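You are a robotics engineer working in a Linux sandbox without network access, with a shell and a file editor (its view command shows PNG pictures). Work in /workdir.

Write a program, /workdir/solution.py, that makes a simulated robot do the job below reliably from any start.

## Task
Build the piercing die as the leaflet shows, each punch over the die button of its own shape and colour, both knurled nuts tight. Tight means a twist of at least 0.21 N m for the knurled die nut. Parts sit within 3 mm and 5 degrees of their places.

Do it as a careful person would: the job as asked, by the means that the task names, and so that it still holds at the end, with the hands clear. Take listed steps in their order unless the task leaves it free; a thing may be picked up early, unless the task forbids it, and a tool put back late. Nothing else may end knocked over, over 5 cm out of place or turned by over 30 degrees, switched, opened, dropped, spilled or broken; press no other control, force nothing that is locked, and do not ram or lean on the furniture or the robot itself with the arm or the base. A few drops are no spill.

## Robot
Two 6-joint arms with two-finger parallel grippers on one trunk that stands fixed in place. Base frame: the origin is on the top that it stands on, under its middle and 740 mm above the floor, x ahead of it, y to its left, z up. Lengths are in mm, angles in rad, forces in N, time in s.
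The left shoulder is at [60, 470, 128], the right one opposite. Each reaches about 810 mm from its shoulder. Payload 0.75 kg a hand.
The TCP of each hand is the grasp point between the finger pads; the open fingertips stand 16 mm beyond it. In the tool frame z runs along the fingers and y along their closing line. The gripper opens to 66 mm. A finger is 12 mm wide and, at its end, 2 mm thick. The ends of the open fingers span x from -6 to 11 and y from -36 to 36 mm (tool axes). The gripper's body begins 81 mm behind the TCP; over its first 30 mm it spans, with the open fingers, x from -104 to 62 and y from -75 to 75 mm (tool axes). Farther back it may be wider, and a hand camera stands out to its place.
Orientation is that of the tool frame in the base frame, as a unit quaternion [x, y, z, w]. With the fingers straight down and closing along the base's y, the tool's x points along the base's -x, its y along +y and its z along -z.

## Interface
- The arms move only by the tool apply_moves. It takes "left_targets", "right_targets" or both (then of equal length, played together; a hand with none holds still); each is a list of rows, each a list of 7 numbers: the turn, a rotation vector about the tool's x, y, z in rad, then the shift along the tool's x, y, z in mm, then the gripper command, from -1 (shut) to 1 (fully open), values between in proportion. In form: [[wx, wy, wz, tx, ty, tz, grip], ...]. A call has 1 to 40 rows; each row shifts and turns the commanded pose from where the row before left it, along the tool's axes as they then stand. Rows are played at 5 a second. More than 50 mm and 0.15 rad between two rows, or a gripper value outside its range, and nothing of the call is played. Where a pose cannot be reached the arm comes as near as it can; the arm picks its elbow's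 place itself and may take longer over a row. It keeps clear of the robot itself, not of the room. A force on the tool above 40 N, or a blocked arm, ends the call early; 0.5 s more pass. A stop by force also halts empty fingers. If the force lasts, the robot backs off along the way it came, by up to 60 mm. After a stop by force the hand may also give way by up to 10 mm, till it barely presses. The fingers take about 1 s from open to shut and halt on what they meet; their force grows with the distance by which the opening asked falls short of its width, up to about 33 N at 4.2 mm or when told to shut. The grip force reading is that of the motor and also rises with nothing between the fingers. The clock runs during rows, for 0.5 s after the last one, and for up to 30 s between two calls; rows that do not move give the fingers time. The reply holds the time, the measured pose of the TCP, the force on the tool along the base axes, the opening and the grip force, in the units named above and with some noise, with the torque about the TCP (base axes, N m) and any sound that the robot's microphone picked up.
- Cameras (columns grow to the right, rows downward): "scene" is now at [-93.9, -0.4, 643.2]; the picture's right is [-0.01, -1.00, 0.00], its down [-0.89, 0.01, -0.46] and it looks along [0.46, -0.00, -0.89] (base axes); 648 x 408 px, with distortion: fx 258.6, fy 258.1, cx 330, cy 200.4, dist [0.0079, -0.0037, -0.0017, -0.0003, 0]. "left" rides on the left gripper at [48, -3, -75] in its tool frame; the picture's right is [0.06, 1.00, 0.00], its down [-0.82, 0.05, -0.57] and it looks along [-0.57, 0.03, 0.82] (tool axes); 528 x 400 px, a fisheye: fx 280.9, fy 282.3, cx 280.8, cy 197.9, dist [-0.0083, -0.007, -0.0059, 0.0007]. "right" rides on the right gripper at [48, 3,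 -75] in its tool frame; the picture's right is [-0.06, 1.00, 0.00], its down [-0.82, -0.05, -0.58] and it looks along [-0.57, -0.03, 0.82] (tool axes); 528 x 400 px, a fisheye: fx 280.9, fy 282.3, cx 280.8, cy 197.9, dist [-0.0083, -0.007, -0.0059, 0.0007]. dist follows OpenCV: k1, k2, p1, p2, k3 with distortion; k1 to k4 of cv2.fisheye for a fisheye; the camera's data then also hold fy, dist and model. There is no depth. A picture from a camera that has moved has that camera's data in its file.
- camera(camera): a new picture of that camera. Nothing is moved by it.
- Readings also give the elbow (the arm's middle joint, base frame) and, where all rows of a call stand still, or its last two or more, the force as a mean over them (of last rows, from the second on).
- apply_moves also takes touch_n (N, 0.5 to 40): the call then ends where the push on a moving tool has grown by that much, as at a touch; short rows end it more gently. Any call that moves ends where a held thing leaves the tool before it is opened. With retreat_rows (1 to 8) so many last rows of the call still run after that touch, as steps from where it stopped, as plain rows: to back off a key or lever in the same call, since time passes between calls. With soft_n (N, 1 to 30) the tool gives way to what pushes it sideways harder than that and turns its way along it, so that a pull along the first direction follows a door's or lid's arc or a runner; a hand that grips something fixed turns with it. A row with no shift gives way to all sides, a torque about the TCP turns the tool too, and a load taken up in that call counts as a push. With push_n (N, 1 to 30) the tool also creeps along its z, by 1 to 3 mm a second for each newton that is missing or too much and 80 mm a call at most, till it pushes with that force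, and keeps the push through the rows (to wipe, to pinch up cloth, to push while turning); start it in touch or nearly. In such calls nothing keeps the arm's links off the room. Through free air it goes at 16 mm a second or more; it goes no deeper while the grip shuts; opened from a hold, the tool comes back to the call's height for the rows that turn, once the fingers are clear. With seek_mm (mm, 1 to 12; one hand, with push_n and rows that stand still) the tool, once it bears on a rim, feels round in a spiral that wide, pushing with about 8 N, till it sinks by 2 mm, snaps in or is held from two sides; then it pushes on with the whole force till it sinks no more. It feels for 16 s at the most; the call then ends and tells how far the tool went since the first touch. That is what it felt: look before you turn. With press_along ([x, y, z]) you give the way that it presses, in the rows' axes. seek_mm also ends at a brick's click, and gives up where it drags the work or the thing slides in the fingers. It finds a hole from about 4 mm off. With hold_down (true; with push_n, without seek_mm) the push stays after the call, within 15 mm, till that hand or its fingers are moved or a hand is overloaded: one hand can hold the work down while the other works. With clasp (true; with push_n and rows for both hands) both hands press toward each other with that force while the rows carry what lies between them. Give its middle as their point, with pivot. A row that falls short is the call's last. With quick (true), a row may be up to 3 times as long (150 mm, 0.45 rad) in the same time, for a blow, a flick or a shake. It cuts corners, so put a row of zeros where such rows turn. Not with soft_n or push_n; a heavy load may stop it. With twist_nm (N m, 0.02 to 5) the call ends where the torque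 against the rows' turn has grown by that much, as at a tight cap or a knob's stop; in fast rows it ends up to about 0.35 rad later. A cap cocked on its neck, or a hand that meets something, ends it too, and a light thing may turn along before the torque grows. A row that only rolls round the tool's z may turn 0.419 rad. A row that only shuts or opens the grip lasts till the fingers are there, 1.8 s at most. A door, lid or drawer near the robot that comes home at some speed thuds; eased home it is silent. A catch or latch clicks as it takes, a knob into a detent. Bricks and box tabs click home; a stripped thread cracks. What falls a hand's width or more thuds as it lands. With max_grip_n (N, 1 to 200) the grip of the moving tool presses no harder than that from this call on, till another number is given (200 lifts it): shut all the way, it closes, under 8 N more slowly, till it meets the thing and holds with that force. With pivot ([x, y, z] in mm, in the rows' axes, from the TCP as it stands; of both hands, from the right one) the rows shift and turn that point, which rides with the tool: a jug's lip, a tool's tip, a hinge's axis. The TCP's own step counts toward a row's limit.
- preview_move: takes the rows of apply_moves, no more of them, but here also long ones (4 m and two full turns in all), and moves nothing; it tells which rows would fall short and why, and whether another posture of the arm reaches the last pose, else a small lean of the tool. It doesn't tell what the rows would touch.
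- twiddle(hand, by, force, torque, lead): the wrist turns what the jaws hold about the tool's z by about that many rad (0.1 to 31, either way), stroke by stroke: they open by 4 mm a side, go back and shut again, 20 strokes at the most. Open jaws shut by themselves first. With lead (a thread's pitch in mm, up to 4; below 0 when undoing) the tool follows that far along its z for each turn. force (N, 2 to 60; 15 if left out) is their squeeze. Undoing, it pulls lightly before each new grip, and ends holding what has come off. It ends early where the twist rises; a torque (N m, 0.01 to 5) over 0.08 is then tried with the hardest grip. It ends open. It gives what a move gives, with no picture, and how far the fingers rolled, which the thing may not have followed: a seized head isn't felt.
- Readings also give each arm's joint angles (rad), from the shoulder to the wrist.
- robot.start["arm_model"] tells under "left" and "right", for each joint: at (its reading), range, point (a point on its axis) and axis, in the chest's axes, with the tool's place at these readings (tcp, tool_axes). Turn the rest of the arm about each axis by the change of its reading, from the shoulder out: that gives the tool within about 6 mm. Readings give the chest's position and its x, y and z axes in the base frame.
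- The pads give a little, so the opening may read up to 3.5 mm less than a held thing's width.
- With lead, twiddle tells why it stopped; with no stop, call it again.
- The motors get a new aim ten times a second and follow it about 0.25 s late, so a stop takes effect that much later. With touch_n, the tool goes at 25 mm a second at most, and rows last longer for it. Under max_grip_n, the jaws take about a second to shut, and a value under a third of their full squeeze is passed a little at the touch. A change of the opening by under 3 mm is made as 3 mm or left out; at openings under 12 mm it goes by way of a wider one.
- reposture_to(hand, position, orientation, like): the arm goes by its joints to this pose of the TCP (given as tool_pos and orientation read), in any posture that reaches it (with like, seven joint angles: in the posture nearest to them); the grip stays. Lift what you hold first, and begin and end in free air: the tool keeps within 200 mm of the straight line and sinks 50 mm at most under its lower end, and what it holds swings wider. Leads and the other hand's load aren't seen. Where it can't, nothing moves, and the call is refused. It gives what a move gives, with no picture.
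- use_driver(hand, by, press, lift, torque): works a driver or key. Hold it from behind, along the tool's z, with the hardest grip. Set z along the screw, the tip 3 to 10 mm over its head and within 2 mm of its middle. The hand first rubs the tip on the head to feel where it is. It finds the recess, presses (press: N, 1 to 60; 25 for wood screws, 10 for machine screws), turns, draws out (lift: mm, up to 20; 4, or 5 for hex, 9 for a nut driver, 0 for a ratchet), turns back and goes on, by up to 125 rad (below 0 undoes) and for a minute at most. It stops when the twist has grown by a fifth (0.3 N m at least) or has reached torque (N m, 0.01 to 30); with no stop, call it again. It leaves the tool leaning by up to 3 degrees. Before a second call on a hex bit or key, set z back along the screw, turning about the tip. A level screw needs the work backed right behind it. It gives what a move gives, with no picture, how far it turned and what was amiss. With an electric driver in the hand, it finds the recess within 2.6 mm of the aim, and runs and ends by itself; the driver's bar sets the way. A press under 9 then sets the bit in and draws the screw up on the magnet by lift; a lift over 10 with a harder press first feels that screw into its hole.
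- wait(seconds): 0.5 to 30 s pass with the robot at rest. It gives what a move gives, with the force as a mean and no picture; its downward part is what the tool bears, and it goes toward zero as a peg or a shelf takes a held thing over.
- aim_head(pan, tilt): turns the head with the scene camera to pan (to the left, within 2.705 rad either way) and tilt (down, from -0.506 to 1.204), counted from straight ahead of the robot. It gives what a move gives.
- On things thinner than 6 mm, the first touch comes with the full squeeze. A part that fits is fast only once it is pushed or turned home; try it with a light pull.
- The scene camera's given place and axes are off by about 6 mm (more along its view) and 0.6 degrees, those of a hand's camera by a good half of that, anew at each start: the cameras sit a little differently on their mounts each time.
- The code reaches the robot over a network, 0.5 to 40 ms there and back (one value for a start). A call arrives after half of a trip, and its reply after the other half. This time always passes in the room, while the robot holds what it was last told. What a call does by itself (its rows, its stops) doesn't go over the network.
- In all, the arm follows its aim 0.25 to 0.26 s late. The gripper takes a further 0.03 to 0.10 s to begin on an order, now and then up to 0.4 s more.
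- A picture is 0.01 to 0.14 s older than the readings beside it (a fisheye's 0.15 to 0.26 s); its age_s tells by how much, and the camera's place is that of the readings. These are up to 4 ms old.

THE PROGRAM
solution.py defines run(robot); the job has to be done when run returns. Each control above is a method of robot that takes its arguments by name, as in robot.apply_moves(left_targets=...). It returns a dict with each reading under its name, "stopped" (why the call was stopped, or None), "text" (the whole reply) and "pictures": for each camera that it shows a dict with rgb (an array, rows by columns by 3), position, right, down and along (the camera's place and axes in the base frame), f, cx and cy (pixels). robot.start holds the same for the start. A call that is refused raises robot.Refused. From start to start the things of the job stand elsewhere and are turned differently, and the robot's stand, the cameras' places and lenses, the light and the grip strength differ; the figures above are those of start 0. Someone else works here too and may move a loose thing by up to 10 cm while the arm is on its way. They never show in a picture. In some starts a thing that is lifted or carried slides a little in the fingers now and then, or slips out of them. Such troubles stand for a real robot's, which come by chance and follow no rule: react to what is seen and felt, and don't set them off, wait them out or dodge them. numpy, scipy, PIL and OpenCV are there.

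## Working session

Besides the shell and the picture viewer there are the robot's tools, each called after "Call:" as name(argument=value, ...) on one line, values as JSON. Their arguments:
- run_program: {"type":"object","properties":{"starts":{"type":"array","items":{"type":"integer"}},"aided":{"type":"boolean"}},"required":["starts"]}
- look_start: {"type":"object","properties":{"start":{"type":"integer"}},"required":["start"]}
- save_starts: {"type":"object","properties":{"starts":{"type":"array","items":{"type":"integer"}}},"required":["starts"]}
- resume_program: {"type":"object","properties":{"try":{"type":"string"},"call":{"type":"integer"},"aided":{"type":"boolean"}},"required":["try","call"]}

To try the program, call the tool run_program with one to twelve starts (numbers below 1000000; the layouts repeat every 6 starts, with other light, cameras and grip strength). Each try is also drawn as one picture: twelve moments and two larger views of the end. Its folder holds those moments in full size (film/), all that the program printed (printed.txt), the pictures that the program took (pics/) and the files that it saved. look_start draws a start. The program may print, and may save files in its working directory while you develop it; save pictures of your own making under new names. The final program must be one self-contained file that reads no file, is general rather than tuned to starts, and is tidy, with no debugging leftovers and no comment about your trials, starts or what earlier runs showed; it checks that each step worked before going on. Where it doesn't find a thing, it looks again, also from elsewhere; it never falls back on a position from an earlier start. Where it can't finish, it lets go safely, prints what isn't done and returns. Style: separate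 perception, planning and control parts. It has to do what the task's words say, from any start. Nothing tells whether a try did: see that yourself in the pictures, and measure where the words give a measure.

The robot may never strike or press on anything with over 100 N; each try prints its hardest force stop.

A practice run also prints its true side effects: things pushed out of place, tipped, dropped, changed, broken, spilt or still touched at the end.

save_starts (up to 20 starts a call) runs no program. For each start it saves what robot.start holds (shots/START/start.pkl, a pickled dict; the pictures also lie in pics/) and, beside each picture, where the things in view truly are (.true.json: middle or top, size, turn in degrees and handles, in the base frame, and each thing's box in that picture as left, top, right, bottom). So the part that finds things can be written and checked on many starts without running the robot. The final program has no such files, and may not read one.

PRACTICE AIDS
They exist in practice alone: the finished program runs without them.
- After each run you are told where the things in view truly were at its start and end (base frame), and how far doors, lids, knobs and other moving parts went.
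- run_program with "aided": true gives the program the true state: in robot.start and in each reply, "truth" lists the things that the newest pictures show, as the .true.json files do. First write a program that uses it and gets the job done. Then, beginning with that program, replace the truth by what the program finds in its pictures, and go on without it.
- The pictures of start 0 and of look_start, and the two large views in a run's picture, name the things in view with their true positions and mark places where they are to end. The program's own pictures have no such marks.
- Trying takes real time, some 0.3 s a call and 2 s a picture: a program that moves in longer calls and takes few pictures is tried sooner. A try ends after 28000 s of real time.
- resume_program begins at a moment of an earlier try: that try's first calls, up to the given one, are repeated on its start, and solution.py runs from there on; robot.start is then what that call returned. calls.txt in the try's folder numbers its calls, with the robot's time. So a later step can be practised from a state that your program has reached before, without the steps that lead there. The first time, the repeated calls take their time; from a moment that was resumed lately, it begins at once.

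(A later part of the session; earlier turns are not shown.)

```bash
cd /workdir && cat src/50_control* src/30_arm*
```

```text
# ================================================================== control

SUBSETS = np.array(list(product((False, True), repeat=6)))
SHOULDER, ELBOW, ROLL, LIGHT_JOINTS = 1, 2, 5, [0, 4, 5]
STIFFNESS = np.array([150, 250, 300, 100, 100, 15])  # N m per rad


class Arm:
    """One arm with its gripper and its camera; its moves make up for sag and friction."""

    def __init__(self, robot, side):
        self.robot, self.side = robot, side
        self.kinematics = Kinematics(robot.start, side)
        self.calibration = Calibration(self.kinematics)
        self.friction = Friction()
        self.opening = OPEN_GAP
        self.load = self.held = None
        self._read(robot.start)
        self._aim_at_reading()
        self.mount = invert(self.command) @ View.stated_pose(robot.start['pictures'][side])

    def _read(self, reply):
        side = self.side
        self.reply = reply
        self.reading = frame(quaternion_rotation(reply[side + '_orientation']), reply[side + '_tool_pos'])
        self.joints = self.kinematics.reconcile(self.reading, np.array(reply[side + '_joint angles'])[JOINTS])
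        self.gap = reply[side + '_finger_gap']
        self.carry_load()

    def carry_load(self):
        if self.load:
            self.load.pose = self.pose @ self.held

    def _aim_at_reading(self):
        self.aim = self.joints.copy()
        self.command = self.kinematics.pose(self.aim)

    @property
    def pose(self):
        return self.calibration.pose(self.joints)

    def _rows(self, aims, stride=45.0, swing=0.14):
        rows, command = [], self.command
        for aim in aims:
            for step in between(command, self.kinematics.pose(aim), stride, swing):
                twist = np.round(to_twist(invert(command) @ step), 9)
                rows.append([*twist[3:].tolist(), *twist[:3].tolist(), 2 * self.opening / OPEN_GAP - 1])
                command = step
        return rows

    def _play(self, aims):
        rows = self._rows(aims)
        self.aim, self.command = aims[-1], self.kinematics.pose(aims[-1])
        return self._send(rows)

    def _send(self, rows, **options):
        """Play some rows; returns why the robot stopped early, if it did."""
        stop = None
        while rows and not stop:
            try:
                self._read(self.robot.apply_moves(**{self.side + '_targets': rows[:40]}, **options))
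                stop = self.reply['stopped'] or ('out of reach' if 'short by' in self.reply['text'] else None)
            except self.robot.Refused as refusal:
                stop = str(refusal)
            rows = rows[40:]
        if stop:
            trace('lost aim', tell(self.reply))  #dev
            self.rebase()
        if self.load and not self.holds(self.load.kind.width):
            self.drop_load().lost = True
            raise Setback(f'a part has slipped out of the {self.side} hand')
        return stop

    def drop_load(self):
        """Count the hand as empty; returns what it held."""
        thing, self.load, self.calibration.payload = self.load, None, 0.0
        return thing

    def rebase(self):
        """After a stop the robot has changed the command by itself: agree on it anew."""
        self._aim_at_reading()
        try:
            self._read(self.robot.reposture_to(
                hand=self.side, position=self.command[:3, 3].tolist(), like=self.reply[self.side + '_joint angles'],
                orientation=rotation_quaternion(self.command[:3, :3])))
            trace('rebase', tell(self.reply), show(invert(self.command) @ self.reading))  #dev
        except self.robot.Refused:
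            self._aim_at_reading()

    def _postures(self, poses):
        postures = [self.joints]
        for pose in poses:
            postures.append(self.calibration.solve(pose, postures[-1]))
            if postures[-1] is None:
                raise Setback('a pose is out of reach')
        return postures[1:]

    def can_follow(self, poses, margin=0.0):
        """Ask the robot whether it would get through these poses, with a margin to itself at the last."""
        last = poses[-1]
        towards = [(post - last[:3, 3]) * (1, 1, 0) for post in (self.kinematics.points[0], np.zeros(3))]
        probes = [shift(*(margin * (way / np.linalg.norm(way) - UP))) @ last for way in towards] if margin else []
        try:
            postures = self._postures(poses + probes)
            sampled = postures[len(poses) - 1::-(len(poses) // 36 + 1)][::-1] + postures[len(poses):]
            rows = self._rows(sampled, 1000, 3)
            return 'every row is in reach' in self.robot.preview_move(**{self.side + '_targets': rows})['text']
        except (Setback, self.robot.Refused):
            return False

    def _drive(self, postures, learn=True):
        aims, aim, last = [], self.aim, self.joints
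        for wanted in postures:
            steps = np.where(np.abs(wanted - last) > 0.0006, wanted - last, 0)
            lead = self.friction.lead(self.calibration.burden(wanted), np.sign(steps))
            aim, last = np.where(steps, wanted + lead, aim), np.where(steps, wanted, last)
            aims.append(aim)
        before = self.joints
        stop = self._play(aims + aims[-1:] * (2 if len(aims) > 1 else 1))
        if stop:
            raise Setback(f'the {self.side} arm was stopped: {stop}')
        if learn:
            stuck = (self.joints - before) * np.sign(steps) < 0.0006 if len(postures) == 1 else np.zeros(6, bool)
            self.friction.learn(self.calibration.burden(self.joints), np.sign(steps), self.aim - self.joints, stuck)

    def follow(self, poses):
        """Go through the poses, starting and ending gently."""
        postures = [self.joints, *self._postures(poses)]
        count = len(poses)
        stations = [0.3, *range(1, count), count - 0.45, count - 0.15, count]
        self._drive([np.array([np.interp(at, range(count + 1), column) for column in zip(*postures)]) for at in stations])

    def move(self, target, stride=15.0):
        self.follow(between(self.pose, target, stride))

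    def height(self, point):
        return carry(self.pose, point)[2]

    def _motion(self, point):
        return self.calibration.motion(self.joints, frame(position=carry(self.pose, point)))

    def _best_steps(self, target, point, tolerance, subsets, scatter):
        """A step toward target by those joints whose help outweighs their scatter."""
        wanted = self._postures([target])[0] - self.joints
        motion = self._motion(point) / np.array(tolerance)[:, None]
        miss, noise = motion @ wanted, (np.linalg.norm(motion, axis=0) * scatter) ** 2
        options = []
        for subset in subsets:
            steps = np.zeros(6)
            steps[subset] = np.linalg.lstsq(motion[:, subset], miss, rcond=None)[0]
            options.append((np.sum((miss - motion @ steps) ** 2) + 0.6 * noise[subset].sum(), steps))
        return min(options, key=lambda option: option[0])[1]

    def _step(self, steps):
        worthwhile = np.abs(steps).max() > 0.0006
        if worthwhile:
            self._drive([self.joints + steps])
        return worthwhile

    def settle(self, target, point, tolerance, tries=1):
        """Close in on target; point is the spot, in the tool's frame, that the tolerance is for."""
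        for _ in range(tries):
            if not self._step(self._best_steps(target, point, tolerance, SUBSETS, Friction.SCATTER)):
                return

    def _ease(self, joint, direction):
        """Take the strain off one joint, so that it stays put or is ready to go that way."""
        aim = self.aim.copy()
        aim[joint] = (self.joints + self.friction.lead(self.calibration.burden(self.joints), np.full(6, direction)))[joint]
        return aim

    def line_up(self, target, point, tolerance, tries):
        """Trim the light joints until the shoulder alone would lower the tool onto target.

        They move in coarse, uneven steps, so the joints that do the same job take turns.
        """
        subsets, others = SUBSETS[SUBSETS[:, SHOULDER] & ~SUBSETS[:, ELBOW]], np.arange(6) != SHOULDER
        self.aim = self._ease(ELBOW, 0)
        self.aim = self._ease(SHOULDER, 0.6)
        self._play([self.aim])
        for count in range(tries):
            scatter = Friction.SCATTER * ((0.45, 0, 1, 1.2, 0.75, 1) if count % 3 == 1 else (1, 0, 1, 0.8, 0.75, 1))
            steps = self._best_steps(target, point, tolerance, subsets, scatter) * others
            trace_arm(self, f'  trim {(steps * 1e3).round()}', target, point)  #dev
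            if not self._step(steps):
                return

    def sink(self, point, height, push):
        """Lower a point in the tool's frame by the shoulder alone; returns False if so many newtons are not enough."""
        lever = -self._motion(point)[2, SHOULDER]
        for _ in range(14):
            left, sliding = self.height(point) - height, self._ease(SHOULDER, 1)[SHOULDER]
            room = sliding + push * lever / 1000 / STIFFNESS[SHOULDER] - self.aim[SHOULDER]
            if left < 0.7 or room < 0.001:
                break
            aim = self.aim.copy()
            aim[SHOULDER] = max(aim[SHOULDER], sliding - 0.005)
            aim[SHOULDER] += min(min(left, 2.5) / lever, room)
            if self._play([aim, aim]):
                break
        return self.height(point) - height < 0.7

    def rub(self, point, radius, wiggle):
        """Go once round a circle with the light joints, turning to and fro by wiggle; the push stays as it is."""
        middle, motion = self.aim, self._motion(point)[np.ix_([0, 1, 5], LIGHT_JOINTS)]
        angles = np.linspace(0, 2.5 * np.pi, 16)
        swings = np.zeros((len(angles) + 2, 6))
        swings[1:-1, LIGHT_JOINTS] = np.linalg.solve(
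            motion, [radius * np.cos(angles), radius * np.sin(angles), wiggle * np.sin(2.4 * angles)]).T
        bands = self.friction.values[:, 2] * np.sign(np.diff(swings, axis=0))
        self._play([*(middle + swings[1:] + bands), middle])

    def glide(self, target, point, tolerance, stride, push):
        """Go straight up or down to target in short steps; returns False if a push of so many newtons is not enough."""
        def ahead():
            return carry(target, point)[2] - self.height(point)
        sense, stalls, friction = np.sign(ahead()), 0, self.friction.state()
        for _ in range(int(abs(ahead())) + 12):
            left, force = ahead(), min(push, 4.0 * (stalls - 1))
            if sense * left < 0.8:
                return True
            step = sense * np.clip(abs(left), 2, stride)
            if force > 0:
                self.friction.restore(friction)
                self.press(target, point, -sense * force)
            else:
                self.settle(shift(z=step - left) @ target, point, tolerance)
            trace_arm(self, f'glide {force}', target, point)  #dev
            if sense * (left - ahead()) > max(0.9, 0.25 * abs(step)):
                stalls, friction = 0, self.friction.state()
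            elif force >= push:
                break
            else:
                stalls += 1
        self.friction.restore(friction)
        return False

    def _pressing(self, target, point, force):
        """The command that bears straight down on a point in the tool's frame, keeping it over target."""
        level = shift(z=self.height(point) - carry(target, point)[2]) @ target
        levers = self.kinematics.levers(self.joints, point)
        directions = np.sign(levers * force) * (np.abs(levers) > 0.1)
        lead = self.friction.lead(self.calibration.burden(self.joints), directions)
        return self._postures([level])[0] + lead + levers * force / STIFFNESS

    def press(self, target, point, force):
        aim = self._pressing(target, point, force)
        self._play([(self.aim + aim) / 2, aim, aim, aim])

    def relax(self):
        """Take the strain off the joints without moving them."""
        self._play([self.joints + self.friction.lead(self.calibration.burden(self.joints), np.zeros(6))])

    def roll(self, angle, pace, **options):
        """Turn the hand about its own axis, clockwise seen from behind; returns why the robot stopped early."""
        count, grip = int(abs(angle) / pace) + 1, 2 * self.opening / OPEN_GAP - 1
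        self.command = self.command @ turn(z=angle)
        self.aim = self.kinematics.solve(self.command, self.aim + self.kinematics.sense * angle * (np.arange(6) == ROLL))
        return self._send([[0, 0, float(angle / count), 0, 0, 0, grip]] * count, **options)

    def roll_room(self, sense):
        """How far the hand can roll clockwise (sense 1) or back (-1)."""
        pose, points, room = self.pose, hand_points(round(self.gap)), 0.0
        while (sense * self.kinematics.sense * self.joints[ROLL] + room < 2.6
               and pole_gap(carry(pose @ turn(z=sense * (room + 0.1)), points)) > 14):
            room += 0.1
        return room

    @property
    def twist(self):
        """The torque, in N m, with which the hand turns clockwise."""
        return float(np.dot(self.reply[self.side + '_wrist_torque'], -self.pose[:3, 2]))

    def grip(self, opening):
        if min(opening, OPEN_GAP) != self.opening:
            self.opening = min(opening, OPEN_GAP)
            self._play([self.aim] * 3)

    def holds(self, width):
        return abs(self.gap + 1 - width) < 3.5

    def picture(self):
        return self.robot.camera(camera=self.side)['pictures'][self.side]

    def view(self, picture=None):
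        tool = self.pose
        return View(picture or self.picture(), tool @ self.mount, [Body(finger_shape(round(self.gap)), tool)])

# ================================================================ arm model

JOINTS = [0, 1, 3, 4, 5, 6]


class Kinematics:
    """The arm as its motors tell it."""

    def __init__(self, start, side):
        model = start['arm_model'][side]
        chest = frame(np.array(start['chest axes']).T, start['chest position'])
        self.rest = np.array(model['at'])[JOINTS]
        self.limits = np.array(model['range'])[JOINTS]
        self.points = carry(chest, np.array(model['point'])[JOINTS])
        axes = np.array(model['axis'])[JOINTS] @ chest[:3, :3].T
        self.axes = axes / np.linalg.norm(axes, axis=1)[:, None]
        self.tool = chest @ frame(nearest_rotation(np.array(model['tool_axes']).T), model['tcp'])
        self.shoulder, self.sense = self.points[1], np.sign(self.axes[0][2])
        self.wrist = carry(invert(self.tool), self.points[4])
        self.span = np.linalg.norm(self.points[2] - self.points[1]) + np.linalg.norm(self.points[4] - self.points[2])

    def chain(self, joints):
        """The tool's pose, and a point on and the direction of each joint's axis."""
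        rotation, offset = np.eye(3), np.zeros(3)
        points, axes = np.empty((6, 3)), np.empty((6, 3))
        for k, angle in enumerate(joints - self.rest):
            points[k], axes[k] = rotation @ self.points[k] + offset, rotation @ self.axes[k]
            rotation = rotation @ rotation_of(self.axes[k] * angle)
            offset = points[k] - rotation @ self.points[k]
        return frame(rotation, offset) @ self.tool, points, axes

    def pose(self, joints):
        return self.chain(joints)[0]

    def solve(self, target, seed):
        """The joints nearest to seed that put the tool at target, or None."""
        joints = np.array(seed, float)
        for _ in range(40):
            pose, points, axes = self.chain(joints)
            miss = np.r_[target[:3, 3] - pose[:3, 3], vector_of(target[:3, :3] @ pose[:3, :3].T)]
            if np.abs(miss[:3]).max() < 0.003 and np.abs(miss[3:]).max() < 2e-5:
                return joints
            jacobian = np.vstack([np.cross(axes, pose[:3, 3] - points).T, axes.T])
            step = np.linalg.solve(jacobian + 1e-9 * np.eye(6), miss)
            joints += step * min(1, 0.4 / np.abs(step).max())
        return None

    def reconcile(self, reading, joints):
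        """The joints that agree best with both rounded readings, the tool's pose and the joints' angles."""
        pose, points, axes = self.chain(joints)
        jacobian = np.vstack([np.cross(axes, pose[:3, 3] - points).T / 0.08, axes.T / 0.001])
        miss = np.r_[(reading - pose)[:3, 3] / 0.08, vector_of(reading[:3, :3] @ pose[:3, :3].T) / 0.001]
        return joints + np.linalg.solve(jacobian.T @ jacobian + np.eye(6) / 0.0004 ** 2, jacobian.T @ miss)

    def stretch(self, target):
        """The share of its full length that the arm needs to put the tool at target."""
        return np.linalg.norm(carry(target, self.wrist) - self.shoulder) / self.span

    def seed(self, target):
        """An elbow-up posture with the hand hanging down near target."""
        out = carry(target, self.wrist) - self.shoulder
        swing = np.arctan2(out[1], out[0])
        return np.array([self.sense * swing, 0.1, 1.5, 0.0, 1.55, self.sense * wrap(swing - heading(target))])

    def levers(self, joints, point):
        """Torque on each joint, in N m, per newton that pulls a point in the tool's frame down."""
        pose, points, axes = self.chain(joints)
        return np.cross(axes, carry(pose, point) - points) @ -UP / 1000

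    def burden(self, joints, payload):
        """Rough torque on each joint from the arm's own weight and a payload in kg, in N m."""
        pose, points, axes = self.chain(joints)
        masses = ((2, 0.9, 0.3 * points[1] + 0.7 * points[2]), (3, 0.5, (points[2] + points[3]) / 2),
                  (4, 0.4, (points[3] + points[4]) / 2), (6, 0.8, carry(pose, (-10, 0, -110))),
                  (6, payload, carry(pose, (0, 0, TIP_Z))))
        torque = np.zeros(6)
        for count, mass, centre in masses:
            lever = centre - points[:count]
            torque[:count] += (axes[:count, 1] * lever[:, 0] - axes[:count, 0] * lever[:, 1]) * mass * 0.00981
        return torque


Sighting = namedtuple('Sighting', 'joints burden tool pivot information visit')


class Calibration:
    """Where the tool truly is, learnt from pictures of things whose place is known.

    The unknowns are the joints' offsets, their give under the arm's weight, a twist
    at the arm's foot, one at the tool, and a small one that holds for the present visit only.
    """

    DOUBT = np.r_[0.025, 0.025, 0.025, 0.05, 0.05, 0.05, 1e-6, 0.001, 0.002, 0.008, 0.008, 1e-6,
                  7, 7, 1.0, 0.002, 0.002, 0.025, 1.2, 1.2, 2.0, 0.007, 0.007, 0.007,
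                  0.35, 0.35, 0.35, 0.002, 0.002, 0.002]

    def __init__(self, kinematics):
        self.kinematics = kinematics
        self.centre = np.eye(4)
        self.payload = 0.0
        self.values = np.zeros(len(self.DOUBT))
        self.covariance = np.diag(self.DOUBT ** 2)
        self.sightings = []
        self.visit = 0

    def burden(self, joints):
        return self.kinematics.burden(joints, self.payload)

    def _bend(self, burden):
        return self.values[:6] + self.values[6:12] * burden

    def _foot(self, present=True):
        return about(self.centre, self.values[12:18] + present * self.values[24:])

    def _pose(self, joints, burden, present):
        flange = self.kinematics.pose(joints + self._bend(burden))
        return self._foot(present) @ flange @ from_twist(self.values[18:24])

    def pose(self, joints):
        return self._pose(joints, self.burden(joints), True)

    def solve(self, target, seed):
        """The readings at which the tool truly is at target, or None."""
        flange = invert(self._foot()) @ target @ invert(from_twist(self.values[18:24]))
        bent = self.kinematics.solve(flange, seed + self.values[:6])
        return None if bent is None else bent - self._bend(self.burden(bent - self.values[:6]))

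    def _jacobian(self, joints, burden, pivot, present):
        pose, points, axes = self.kinematics.chain(joints + self._bend(burden))
        screws = np.vstack([np.cross(points, axes).T, axes.T])
        foot = adjoint(self.centre)
        return adjoint(invert(pivot)) @ np.hstack([screws, screws * burden, foot, adjoint(pose), foot * present])

    def motion(self, joints, pivot):
        """The tool's twist, in pivot's axes, per unit of each joint."""
        return self._jacobian(joints, self.burden(joints), pivot, True)[:, :6]

    def doubt(self, joints, pivot):
        """Covariance, in pivot's axes, of the error of pose(joints)."""
        jacobian = self._jacobian(joints, self.burden(joints), pivot, True)
        return jacobian @ self.covariance @ jacobian.T + spread(0.4, 0.4, 0.002, 0.002)

    def new_visit(self):
        self.visit += 1
        self.values[24:] = 0
        self._refit()

    def learn(self, joints, tool, pivot, information):
        self.sightings.append(Sighting(joints, self.burden(joints), tool, pivot, information, self.visit))
        self.sightings = self.sightings[:10] + self.sightings[10:][-30:]
        self._refit()

    def _refit(self):
        for _ in range(3 if len(self.sightings) < 10 else 2):
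            normal = np.diag(self.DOUBT ** -2.0)
            pull = -normal @ self.values
            for joints, burden, tool, pivot, information, visit in self.sightings:
                present = visit == self.visit
                slop = spread(0.25, 0.3, 0.0012, 0.0008) if present else spread(0.45, 0.5, 0.0025, 0.002)
                weight = information @ np.linalg.inv(np.eye(6) + slop @ information)
                miss = to_twist(invert(pivot) @ tool @ invert(self._pose(joints, burden, present)) @ pivot)
                if len(self.sightings) > 4:
                    weight = weight / max(1.0, miss @ weight @ miss / 25)
                jacobian = self._jacobian(joints, burden, pivot, present)
                normal += jacobian.T @ weight @ jacobian
                pull += jacobian.T @ weight @ miss
            self.covariance = np.linalg.inv(normal)
            self.values += self.covariance @ pull


class Friction:
    """By how much each joint's command has to lead it.

    The lead is a sag plus a band on the side of travel; both grow with the joint's load.
    Columns: sag, sag per N m, band, band per N m.
    """

    USUAL_LOAD = np.array([0, 6.3, 3.7, 0, 0, 0])
    GUESS = np.array([[-2, 0, 2.8, 0], [-15, -6.5, 18, 3.5], [-3, -7, 7, 1],
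                      [10, 0, 3.5, 0], [-1, -10, 4, 0], [-4, 0, 3.5, 0]]) * 1e-3
    DOUBT = np.array([[2, 0, 1, 0], [8, 2, 4, 1.2], [5, 3, 2, 1],
                      [6, 8, 1.5, 0], [5, 8, 1.5, 0], [4, 0, 1.5, 0]]) * 1e-3
    SCATTER = np.array([1.4, 2.0, 2.2, 2.0, 2.0, 2.2]) * 1e-3

    def __init__(self):
        self.values = self.GUESS.copy()
        self.covariance = np.array([np.diag(row ** 2) for row in self.DOUBT])

    def state(self):
        return self.values.copy(), self.covariance.copy()

    def restore(self, state):
        self.values, self.covariance = state

    def _terms(self, burden, directions):
        load = burden - self.USUAL_LOAD
        return np.c_[np.ones(6), load, directions, directions * load]

    def lead(self, burden, directions):
        return (self._terms(burden, directions) * self.values).sum(1)

    def learn(self, burden, directions, lead, stuck):
        """Take in the lead at which each driven joint came to rest; a stuck one needs more than that."""
        terms = self._terms(burden, directions)
        surprises = lead - self.lead(burden, directions)
        for k in np.flatnonzero(directions):
            if stuck[k] and surprises[k] * directions[k] < 0:
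                continue
            covariance = self.covariance[k] + np.diag(np.array([0.55, 0, 0.25, 0]) * self.SCATTER[k]) ** 2
            gain = covariance @ terms[k] / (terms[k] @ covariance @ terms[k] + self.SCATTER[k] ** 2)
            self.values[k] += gain * (surprises[k] + stuck[k] * directions[k] * 0.001)
            self.covariance[k] = covariance - np.outer(gain, terms[k] @ covariance)
        self.values[:, 2] = np.clip(self.values[:, 2], 0.4 * self.GUESS[:, 2], 2 * self.GUESS[:, 2])
```

```bash
cd /workdir && cat src/55_skills* src/60_job*
```

```text
TIPS = (TIP_X, 0, TIP_Z)
PAD_OVERHANG = 1.2
RUBS = (1.5, 2.5, 3.5, 4.5)
# Where each arm first looks at the die from: sideways offset, distance, yaw and lean of the hand.
FIRST_LOOKS = ((0, 210, -45, 0), (0, 170, 0, 0), (30, 170, -90, 0), (40, 170, -90, -15),
               (0, 170, -135, 0), (0, 170, -45, 15), (-20, 165, -90, 0))


class Worker(Arm):
    """An arm that finds its way over the table, and takes and puts parts."""

    def __init__(self, robot, side):
        super().__init__(robot, side)
        self.sign = 1 if side == 'left' else -1
        self.world = None
        self.parked = False

    def travel(self, target):
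        points = hand_points(round(self.gap))
        if self.load:
            points = np.vstack([points, load_points(self.load.kind, self.held)])
        chart = Chart(self.world.bodies(self.load) if self.world.things else [self.world.robot])
        for route in routes(self.calibration, self.pose, target, chart, points):
            if self.can_follow(route):
                self.parked = False
                self.calibration.new_visit()
                self.follow(route)
                return
        raise Setback(f'the {self.side} arm finds no way')

    def park(self):
        if not self.parked:
            self.travel(planar(300, 380 * self.sign, 0, 260) @ DOWN)
            self.parked = True

    def get_bearings(self):
        """Learn how the camera sits on the hand and how the arm errs, by looking at the die from all round."""
        world, sights = self.world, 0
        self.calibration.centre = world.die
        for index, (aside, reach, yaw, lean) in enumerate(FIRST_LOOKS):
            point = carry(world.die, (0, 0, BASE_TOP)) + (0, aside * self.sign, 0)
            target = drawn_in(self.calibration, looking_at(point, reach, self.sign * yaw * DEG, lean * DEG))
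            if posture(self.calibration, target) is None or pole_gap(carry(target, hand_points(66))) < 15:
                continue
            self.travel(target)
            if not sights:
                self.measure_mount()
            picture = self.picture()
            if world.sight_die(self, picture):
                sights += 1
                world.weigh_pins(self.view(picture))
        if sights < 3:
            raise Setback(f'the {self.side} camera does not find the die')
        world.orient_die()

    def measure_mount(self):
        pictures = []
        for opening in (40, 20, OPEN_GAP):
            self.grip(opening)
            pictures.append((self.picture(), self.gap))
        self.mount = find_mount(pictures, self.mount)

    def look_at(self, thing):
        pose = self.world.examine(self, self.picture(), thing)
        if pose is None:
            raise Setback(f'the {thing.kind.name} is not where it was')
        return pose

    def look_over(self, thing, hold, height):
        """Hover above a grasp and look at the thing."""
        target = drawn_in(self.calibration, shift(z=height) @ thing.pose @ hold, 0.975)
        if distance(self.pose, target) < 60 and np.linalg.norm(to_twist(invert(self.pose) @ target)[3:]) < 0.15:
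            self.move(target)
        else:
            self.travel(target)
        self.grip(grip_opening(thing.kind))
        return self.look_at(thing)

    def take(self, thing, hold, depth):
        """Close on a thing that has just been looked at, and draw it up by depth and a little more."""
        kind = thing.kind
        grasp = self.look_over(thing, hold, 24) @ hold
        self.settle(shift(z=24) @ grasp, TIPS, (1.2, 1.2, 4, 0.03, 0.03, 0.03), 2)
        self.move(shift(z=3) @ grasp, 6)
        grasp = self.look_at(thing) @ hold
        self.settle(grasp, TIPS, (0.8, 0.8, 0.8, 0.02, 0.02, 0.015), 4)
        trace_arm(self, 'grasp', grasp, TIPS)  #dev
        strayed = to_twist(shift(*np.negative(TIPS)) @ invert(self.pose) @ grasp @ shift(*TIPS))
        self.relax()
        self.grip(0)
        trace('gap', self.gap)  #dev
        if not self.holds(kind.width):
            self.grip(grip_opening(kind))
            raise Setback(f'the fingers missed the {kind.name}')
        self.load, self.calibration.payload = thing, kind.mass
        self.held = about(shift(*TIPS), strayed * (1, 0, 1, 0, 1, not kind.closings)) @ invert(hold)
        self.carry_load()
        self.check_load(self.picture(), fresh=True)
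        self.draw_out(depth)

    def draw_out(self, depth, more=15):
        start = self.pose
        if depth > 2 and not self.glide(shift(z=depth + 3) @ start, self.foot, (0.5, 0.5, 1.5, 0.012, 0.012, 0.012), 7, 24):
            raise Setback(f'the {self.load.kind.name} does not come out')
        self.move(shift(z=depth + more) @ start)

    def check_load(self, picture, fresh=False):
        if not self.holds(self.load.kind.width) or not self.world.examine_load(self, picture, fresh):
            raise Setback(f'the {self.load.kind.name} has slipped')

    @property
    def foot(self):
        return self.held[:3, 3]

    def bearing(self, pose):
        """The tool's pose that brings the load to pose."""
        return pose @ invert(self.held)

    def take_aim(self, seat, goal):
        """Look at the die and the load; returns the goal, moved along with the parts that guide it."""
        picture = self.picture()
        self.check_load(picture)
        self.world.sight_die(self, picture)
        return self.world.play(self, picture, seat) @ goal

    def approach(self, seat, goal):
        """Carry the load to some way above its seat; returns the goal as seen from there."""
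        above = shift(z=seat.entry + 22) @ goal
        if seat.kind.closings != 2:
            self.travel(self.bearing(above))
            return self.take_aim(seat, goal)
        across = self.world.die[:3, 1] * np.sign(self.world.die[0, 1])
        self.travel(self.bearing(shift(*(45 * across)) @ above))
        aim = self.take_aim(seat, goal)
        self.move(self.bearing(shift(z=seat.entry + 22) @ aim))
        return aim

    def poise(self, seat, goal, aim):
        """Hold the load level, a little above its seat; returns the goal as seen from there."""
        lean = 0.012 if seat.kind.closings == 2 else 0.02
        for _ in range(4):
            target = self.bearing(shift(z=seat.entry + 7) @ aim)
            self.move(target, 6)
            self.settle(target, self.foot, (1.5, 1.5, 2.5, lean / 2, lean / 2, 0.015), 3)
            aim = self.take_aim(seat, goal)
            off = to_twist(invert(shift(z=seat.entry + 7) @ aim) @ self.load.pose)
            if np.abs(off / (3, 3, 3.5, lean, lean, 0.04)).max() < 1:
                break
        return aim

    def land(self, seat, aim):
        """Bring the load down on the mouth of its seat with a light push; returns whether it went in."""
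        rim, long = shift(z=seat.entry) @ aim, seat.kind.closings == 2
        tolerance = (0.35, 0.35, 0.5, *[0.015 if long else 0.025] * 2, 0.004 if long else 0.012)
        self.line_up(self.bearing(rim), self.foot, tolerance, 3)
        self.sink(self.foot, rim[2, 3] + 3.2, 4)
        self.line_up(self.bearing(rim), self.foot, tolerance, 16)
        trace_arm(self, 'lined', self.bearing(rim), self.foot)  #dev
        return self.sink_in(seat, aim)

    def sink_in(self, seat, aim):
        rim = aim[2, 3] + seat.entry
        self.sink(self.foot, rim - 4.2, 5)
        trace_arm(self, 'sunk', self.bearing(shift(z=seat.entry) @ aim), self.foot)  #dev
        return self.height(self.foot) < rim - 2.8

    def feel_for(self, seat, aim, radii):
        """Rub the load round on the mouth of its seat; returns whether it went in."""
        wiggle = (0.003 if seat.kind.closings == 2 else 0.025) * bool(seat.kind.turns)
        for radius in radii:
            self.rub(self.foot, radius, radius * wiggle)
            trace('rubbed', radius)  #dev
            if self.sink_in(seat, aim):
                return True
        return False

    def lower(self, seat, aim):
        """Guide the load down its seat as far as it goes; returns how far above home it is seen to be."""
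        long, button = seat.kind.closings == 2, seat.kind.closings == 4
        depth = 4 if button else -2.0
        self.glide(self.bearing(shift(z=depth) @ aim), self.foot, (0.6, 0.6, 1, 0.012, 0.012, 0.005 if long else 0.012), 6, 8)
        trace_arm(self, 'down', self.bearing(aim), self.foot)  #dev
        self.relax()
        picture = self.picture()
        self.check_load(picture)
        self.world.sight_die(self, picture)
        trace('HOME?', show(invert(aim) @ self.load.pose))  #dev
        return self.load.pose[2, 3] - aim[2, 3] if tilt(self.load.pose) < 6 * DEG else np.inf

    def insert(self, seat, goal):
        """Put the load into its seat, looking anew after each miss; returns where it went."""
        aim = self.approach(seat, goal)
        allowed = seat.entry - 2.5 if seat.kind.closings == 4 else 2.5
        for attempt in range(6):
            aim = self.poise(seat, goal, aim)
            radii = () if seat.kind is PILLAR and attempt < 2 else RUBS[:2 + attempt // 2]
            if self.land(seat, aim) or self.feel_for(seat, aim, radii):
                found = np.clip(to_twist(invert(aim) @ self.load.pose), -1.5, 1.5)
                if self.lower(seat, aim @ from_twist(found * (0.5, 0.5, 0, 0, 0, 0.5))) < allowed:
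                    return aim
            trace('MISS', attempt)  #dev
            self.draw_out(max(0, aim[2, 3] + seat.entry - self.height(self.foot)), 6)
        raise Setback(f'the {seat.kind.name} does not go in')

    def press_home(self, goal):
        """Press a button down with both fingertips, one on each side of its hole."""
        axes = frame(self.pose[:3, :3])
        corner = np.add(TIPS, (np.clip(-60 * axes[2, 0], -4, 4), 0, PAD_OVERHANG))
        on_top = shift(*carry(goal, (0, 0, 20))) @ axes @ shift(*-corner)
        self.move(shift(z=15) @ on_top, 5)
        self.grip(17.5)
        self.line_up(shift(z=5) @ on_top, corner, (0.7, 0.7, 1, 0.05, 0.05, 0.05), 6)
        self.sink(corner, carry(on_top, corner)[2], 5)
        for force in (10, 16, 21, 25, 29, 33):
            self.press(on_top, corner, force)
            trace_arm(self, f'home {force}', on_top, corner)  #dev
            if self.height(corner) < carry(on_top, corner)[2] + (0.4 if force < 29 else 1.5):
                break
        self.relax()

    def set_down(self, goal):
        self.travel(self.bearing(shift(z=25) @ goal))
        self.check_load(self.picture())
        self.move(self.bearing(shift(z=5) @ goal), 6)
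        self.settle(self.bearing(shift(z=4) @ goal), self.foot, (2, 2, 2, 0.008, 0.008, 0.03), 3)
        self.glide(self.bearing(shift(z=-2.5) @ goal), self.foot, (2, 2, 1, 0.01, 0.01, 0.03), 2.5, 2)
        trace_arm(self, 'set down', self.bearing(goal), self.foot)  #dev
        thing = self.load
        self.let_go()
        self.withdraw()
        thing.pose, thing.seen_by = goal, None

    def let_go(self):
        self.relax()
        if self.load:
            self.grip(grip_opening(self.load.kind))
        self.load, self.calibration.payload = None, 0.0

    def withdraw(self):
        start = self.pose
        self.move(shift(z=8) @ start, 4)
        self.move(shift(z=40) @ start)

    def screw(self, seat, goal):
        aim = self.poise(seat, goal, self.approach(seat, goal))
        rim, foot = shift(z=seat.entry) @ aim, self.foot
        def note(tag):  #dev
            trace(tag, (carry(self.pose, foot) - aim[:3, 3]).round(1), 'roll', self.joints[5].round(2), 'lag', round((self.aim - self.joints)[5] * 1e3), 'twist', round(self.twist, 2), 'F', np.round(self.reply[self.side + '_force']).astype(int), self.gap, self.reply['stopped'] or '', [l for l in tell(self.reply) if 'stops so far' not in l and 'stopped' not in l] or '')  #dev
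        def truth():  #dev
            self.picture(); trace('   T', [(t['centre'], t['foot_top_z'], t['yaw'], t['tilt']) for t in _SPY[0].truth or () if 'nut' in t['name'] and abs(t['centre'][1] - aim[1, 3]) < 30])  #dev
        self.land(seat, aim)
        note('landed')  #dev
        truth()  #dev
        careful = seat.place[0, 3] > 0
        for stroke in range(16):
            if stroke:
                self.relax()
                self.grip(grip_opening(NUT))
            room = self.roll_room(1)
            back = min(self.roll_room(-1), 4.4 - room)
            if back > 0.1:
                self.roll(-back, 0.4)
            note('back')  #dev
            self.grip(0)
            if stroke < 2:
                axis = shift(*(rim[:3, 3] - carry(self.pose, foot))) @ self.pose
                self.press(axis, foot, 3)
            total = min(4.4, self.roll_room(1))
            for _ in range(2):
                stop = self.roll(total / 2, 0.2, twist_nm=0.3) if careful else self.roll(total / 2, 0.4)
                note('turned')  #dev
                if stop or abs(self.twist) > 0.22:
                    break
            truth()  #dev
            if stop or abs(self.twist) > 0.22:
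                for _ in range(4):
                    self.roll(0.03, 0.03)
                    note('more')  #dev
                truth()  #dev
                break
        return aim

# ====================================================================== job

class Job:
    def __init__(self, robot):
        self.robot = robot
        self.arms = {side: Worker(robot, side) for side in ('left', 'right')}
        self.world = World([arm.kinematics.shoulder for arm in self.arms.values()])
        self.current = None
        for arm in self.arms.values():
            arm.world = self.world

    def use(self, side):
        for arm in self.arms.values():
            if arm.side != side:
                arm.park()
        return self.arms.get(side)

    def scene(self):
        self.use(None)
        return View(self.robot.camera(camera='scene')['pictures']['scene'])

    def prepare(self):
        self.world.survey(self.scene())
        for side in self.arms:
            self.use(side).get_bearings()

    def planner(self, thing):
        calibrations = {side: arm.calibration for side, arm in self.arms.items()}
        return Planner(calibrations, thing.kind, self.world.bodies(thing), self.world.table_top)

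    def leg_for(self, thing, seat, ask_robot=False):
        planner = self.planner(thing)

        def passable(leg):
            way = planner.way_to(leg, thing.pose, self.arms[leg.side].pose, seat.entry + 22 if leg.final else 25)
            return way and (not ask_robot or self.use(leg.side).can_follow(way, 7))

        release = shift(z=4 if seat.kind.closings == 4 else 0)
        leg = planner.choose(thing.pose, release @ self.world.die @ seat.place, passable, thing.shunned)
        return leg._replace(goal=invert(release) @ leg.goal) if leg and leg.final else leg

    def next_pair(self, seats):
        """The part and the seat to do next: the easiest of the pairing that is easiest in all."""
        kind = seats[0].kind
        seats = [seat for seat in seats if seat.kind is kind]
        things = [thing for thing in self.world.things if thing.kind is kind and not thing.seat]
        if len(seats) == 1:
            return things[0], seats[0]
        legs = [[self.leg_for(thing, seat) for thing in things] for seat in seats]
        costs = [[leg.cost if leg else 99 for leg in row] for row in legs]
        trace('costs', np.round(costs, 1).tolist())  #dev
        order = min(permutations(range(len(things))), key=lambda order: sum(row[k] for row, k in zip(costs, order)))
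        row = min(range(len(seats)), key=lambda row: costs[row][order[row]])
        return things[order[row]], seats[row]

    def fetch(self, thing, seat):
        """Pick a thing up with the arm and the grasp that suit its seat; returns the leg begun."""
        for _ in range(4):
            leg, before = self.leg_for(thing, seat, True), thing.pose
            if not leg:
                raise Setback(f'no grasp takes the {thing.kind.name} to its place')
            self.current = thing, leg
            trace('leg', thing.kind.name, leg.side, 'final' if leg.final else show(leg.goal), round(leg.cost, 1), show(thing.pose @ leg.hold @ DOWN))  #dev
            arm = self.use(leg.side)
            arm.look_over(thing, leg.hold, HOVER)
            change = to_twist(invert(before) @ thing.pose)
            if np.linalg.norm(change[:3]) < 4 and abs(change[5]) < 0.12:
                break
        arm.take(thing, leg.hold, self.world.depth_of(thing))
        return leg

    def fit(self, thing, seat):
        world = self.world
        while True:
            leg = self.fetch(thing, seat)
            arm = self.arms[leg.side]
            if leg.final:
                break
            arm.set_down(leg.goal)
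        aim = (arm.screw if seat.kind is NUT else arm.insert)(seat, leg.goal)
        arm.let_go()
        if seat.kind.closings == 4:
            arm.press_home(aim)
        arm.withdraw()
        thing.pose = aim
        picture = arm.picture()
        world.sight_die(arm, picture)
        if world.examine_seated(arm, picture, thing, aim, spread(0.6, 3, 0.02, 0.04 * bool(seat.kind.turns))) is None:
            trace('UNSEEN')  #dev
        thing.seat = seat

    def recover(self):
        """Get the hands empty and clear, and see afresh where everything is."""
        for arm in self.arms.values():
            if arm.load and arm.holds(arm.load.kind.width):
                arm.draw_out(self.world.depth_of(arm.load))
                arm.set_down(self.planner(arm.load).resting_place(arm.side, arm.load.pose, invert(arm.held)))
            elif not arm.parked:
                arm.let_go()
                arm.withdraw()
        self.world.resurvey(self.scene())

    def build(self):
        setbacks = 0
        for seats in STEPS:
            while self.world.vacant(seats):
                checkpoint(self, self.world.vacant(seats)[0].kind.name)  #dev
                try:
                    self.fit(*self.next_pair(self.world.vacant(seats)))
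                except Setback as setback:
                    print(setback)
                    trace('SETBACK', setback)  #dev
                    setbacks += 1
                    if setbacks > 5:
                        raise
                    if self.current:
                        self.current[0].shunned.append(self.current[1])
                    self.recover()
        self.use(None)


def run(robot):
    job = Job(robot)
    job.prepare()
    job.build()
```

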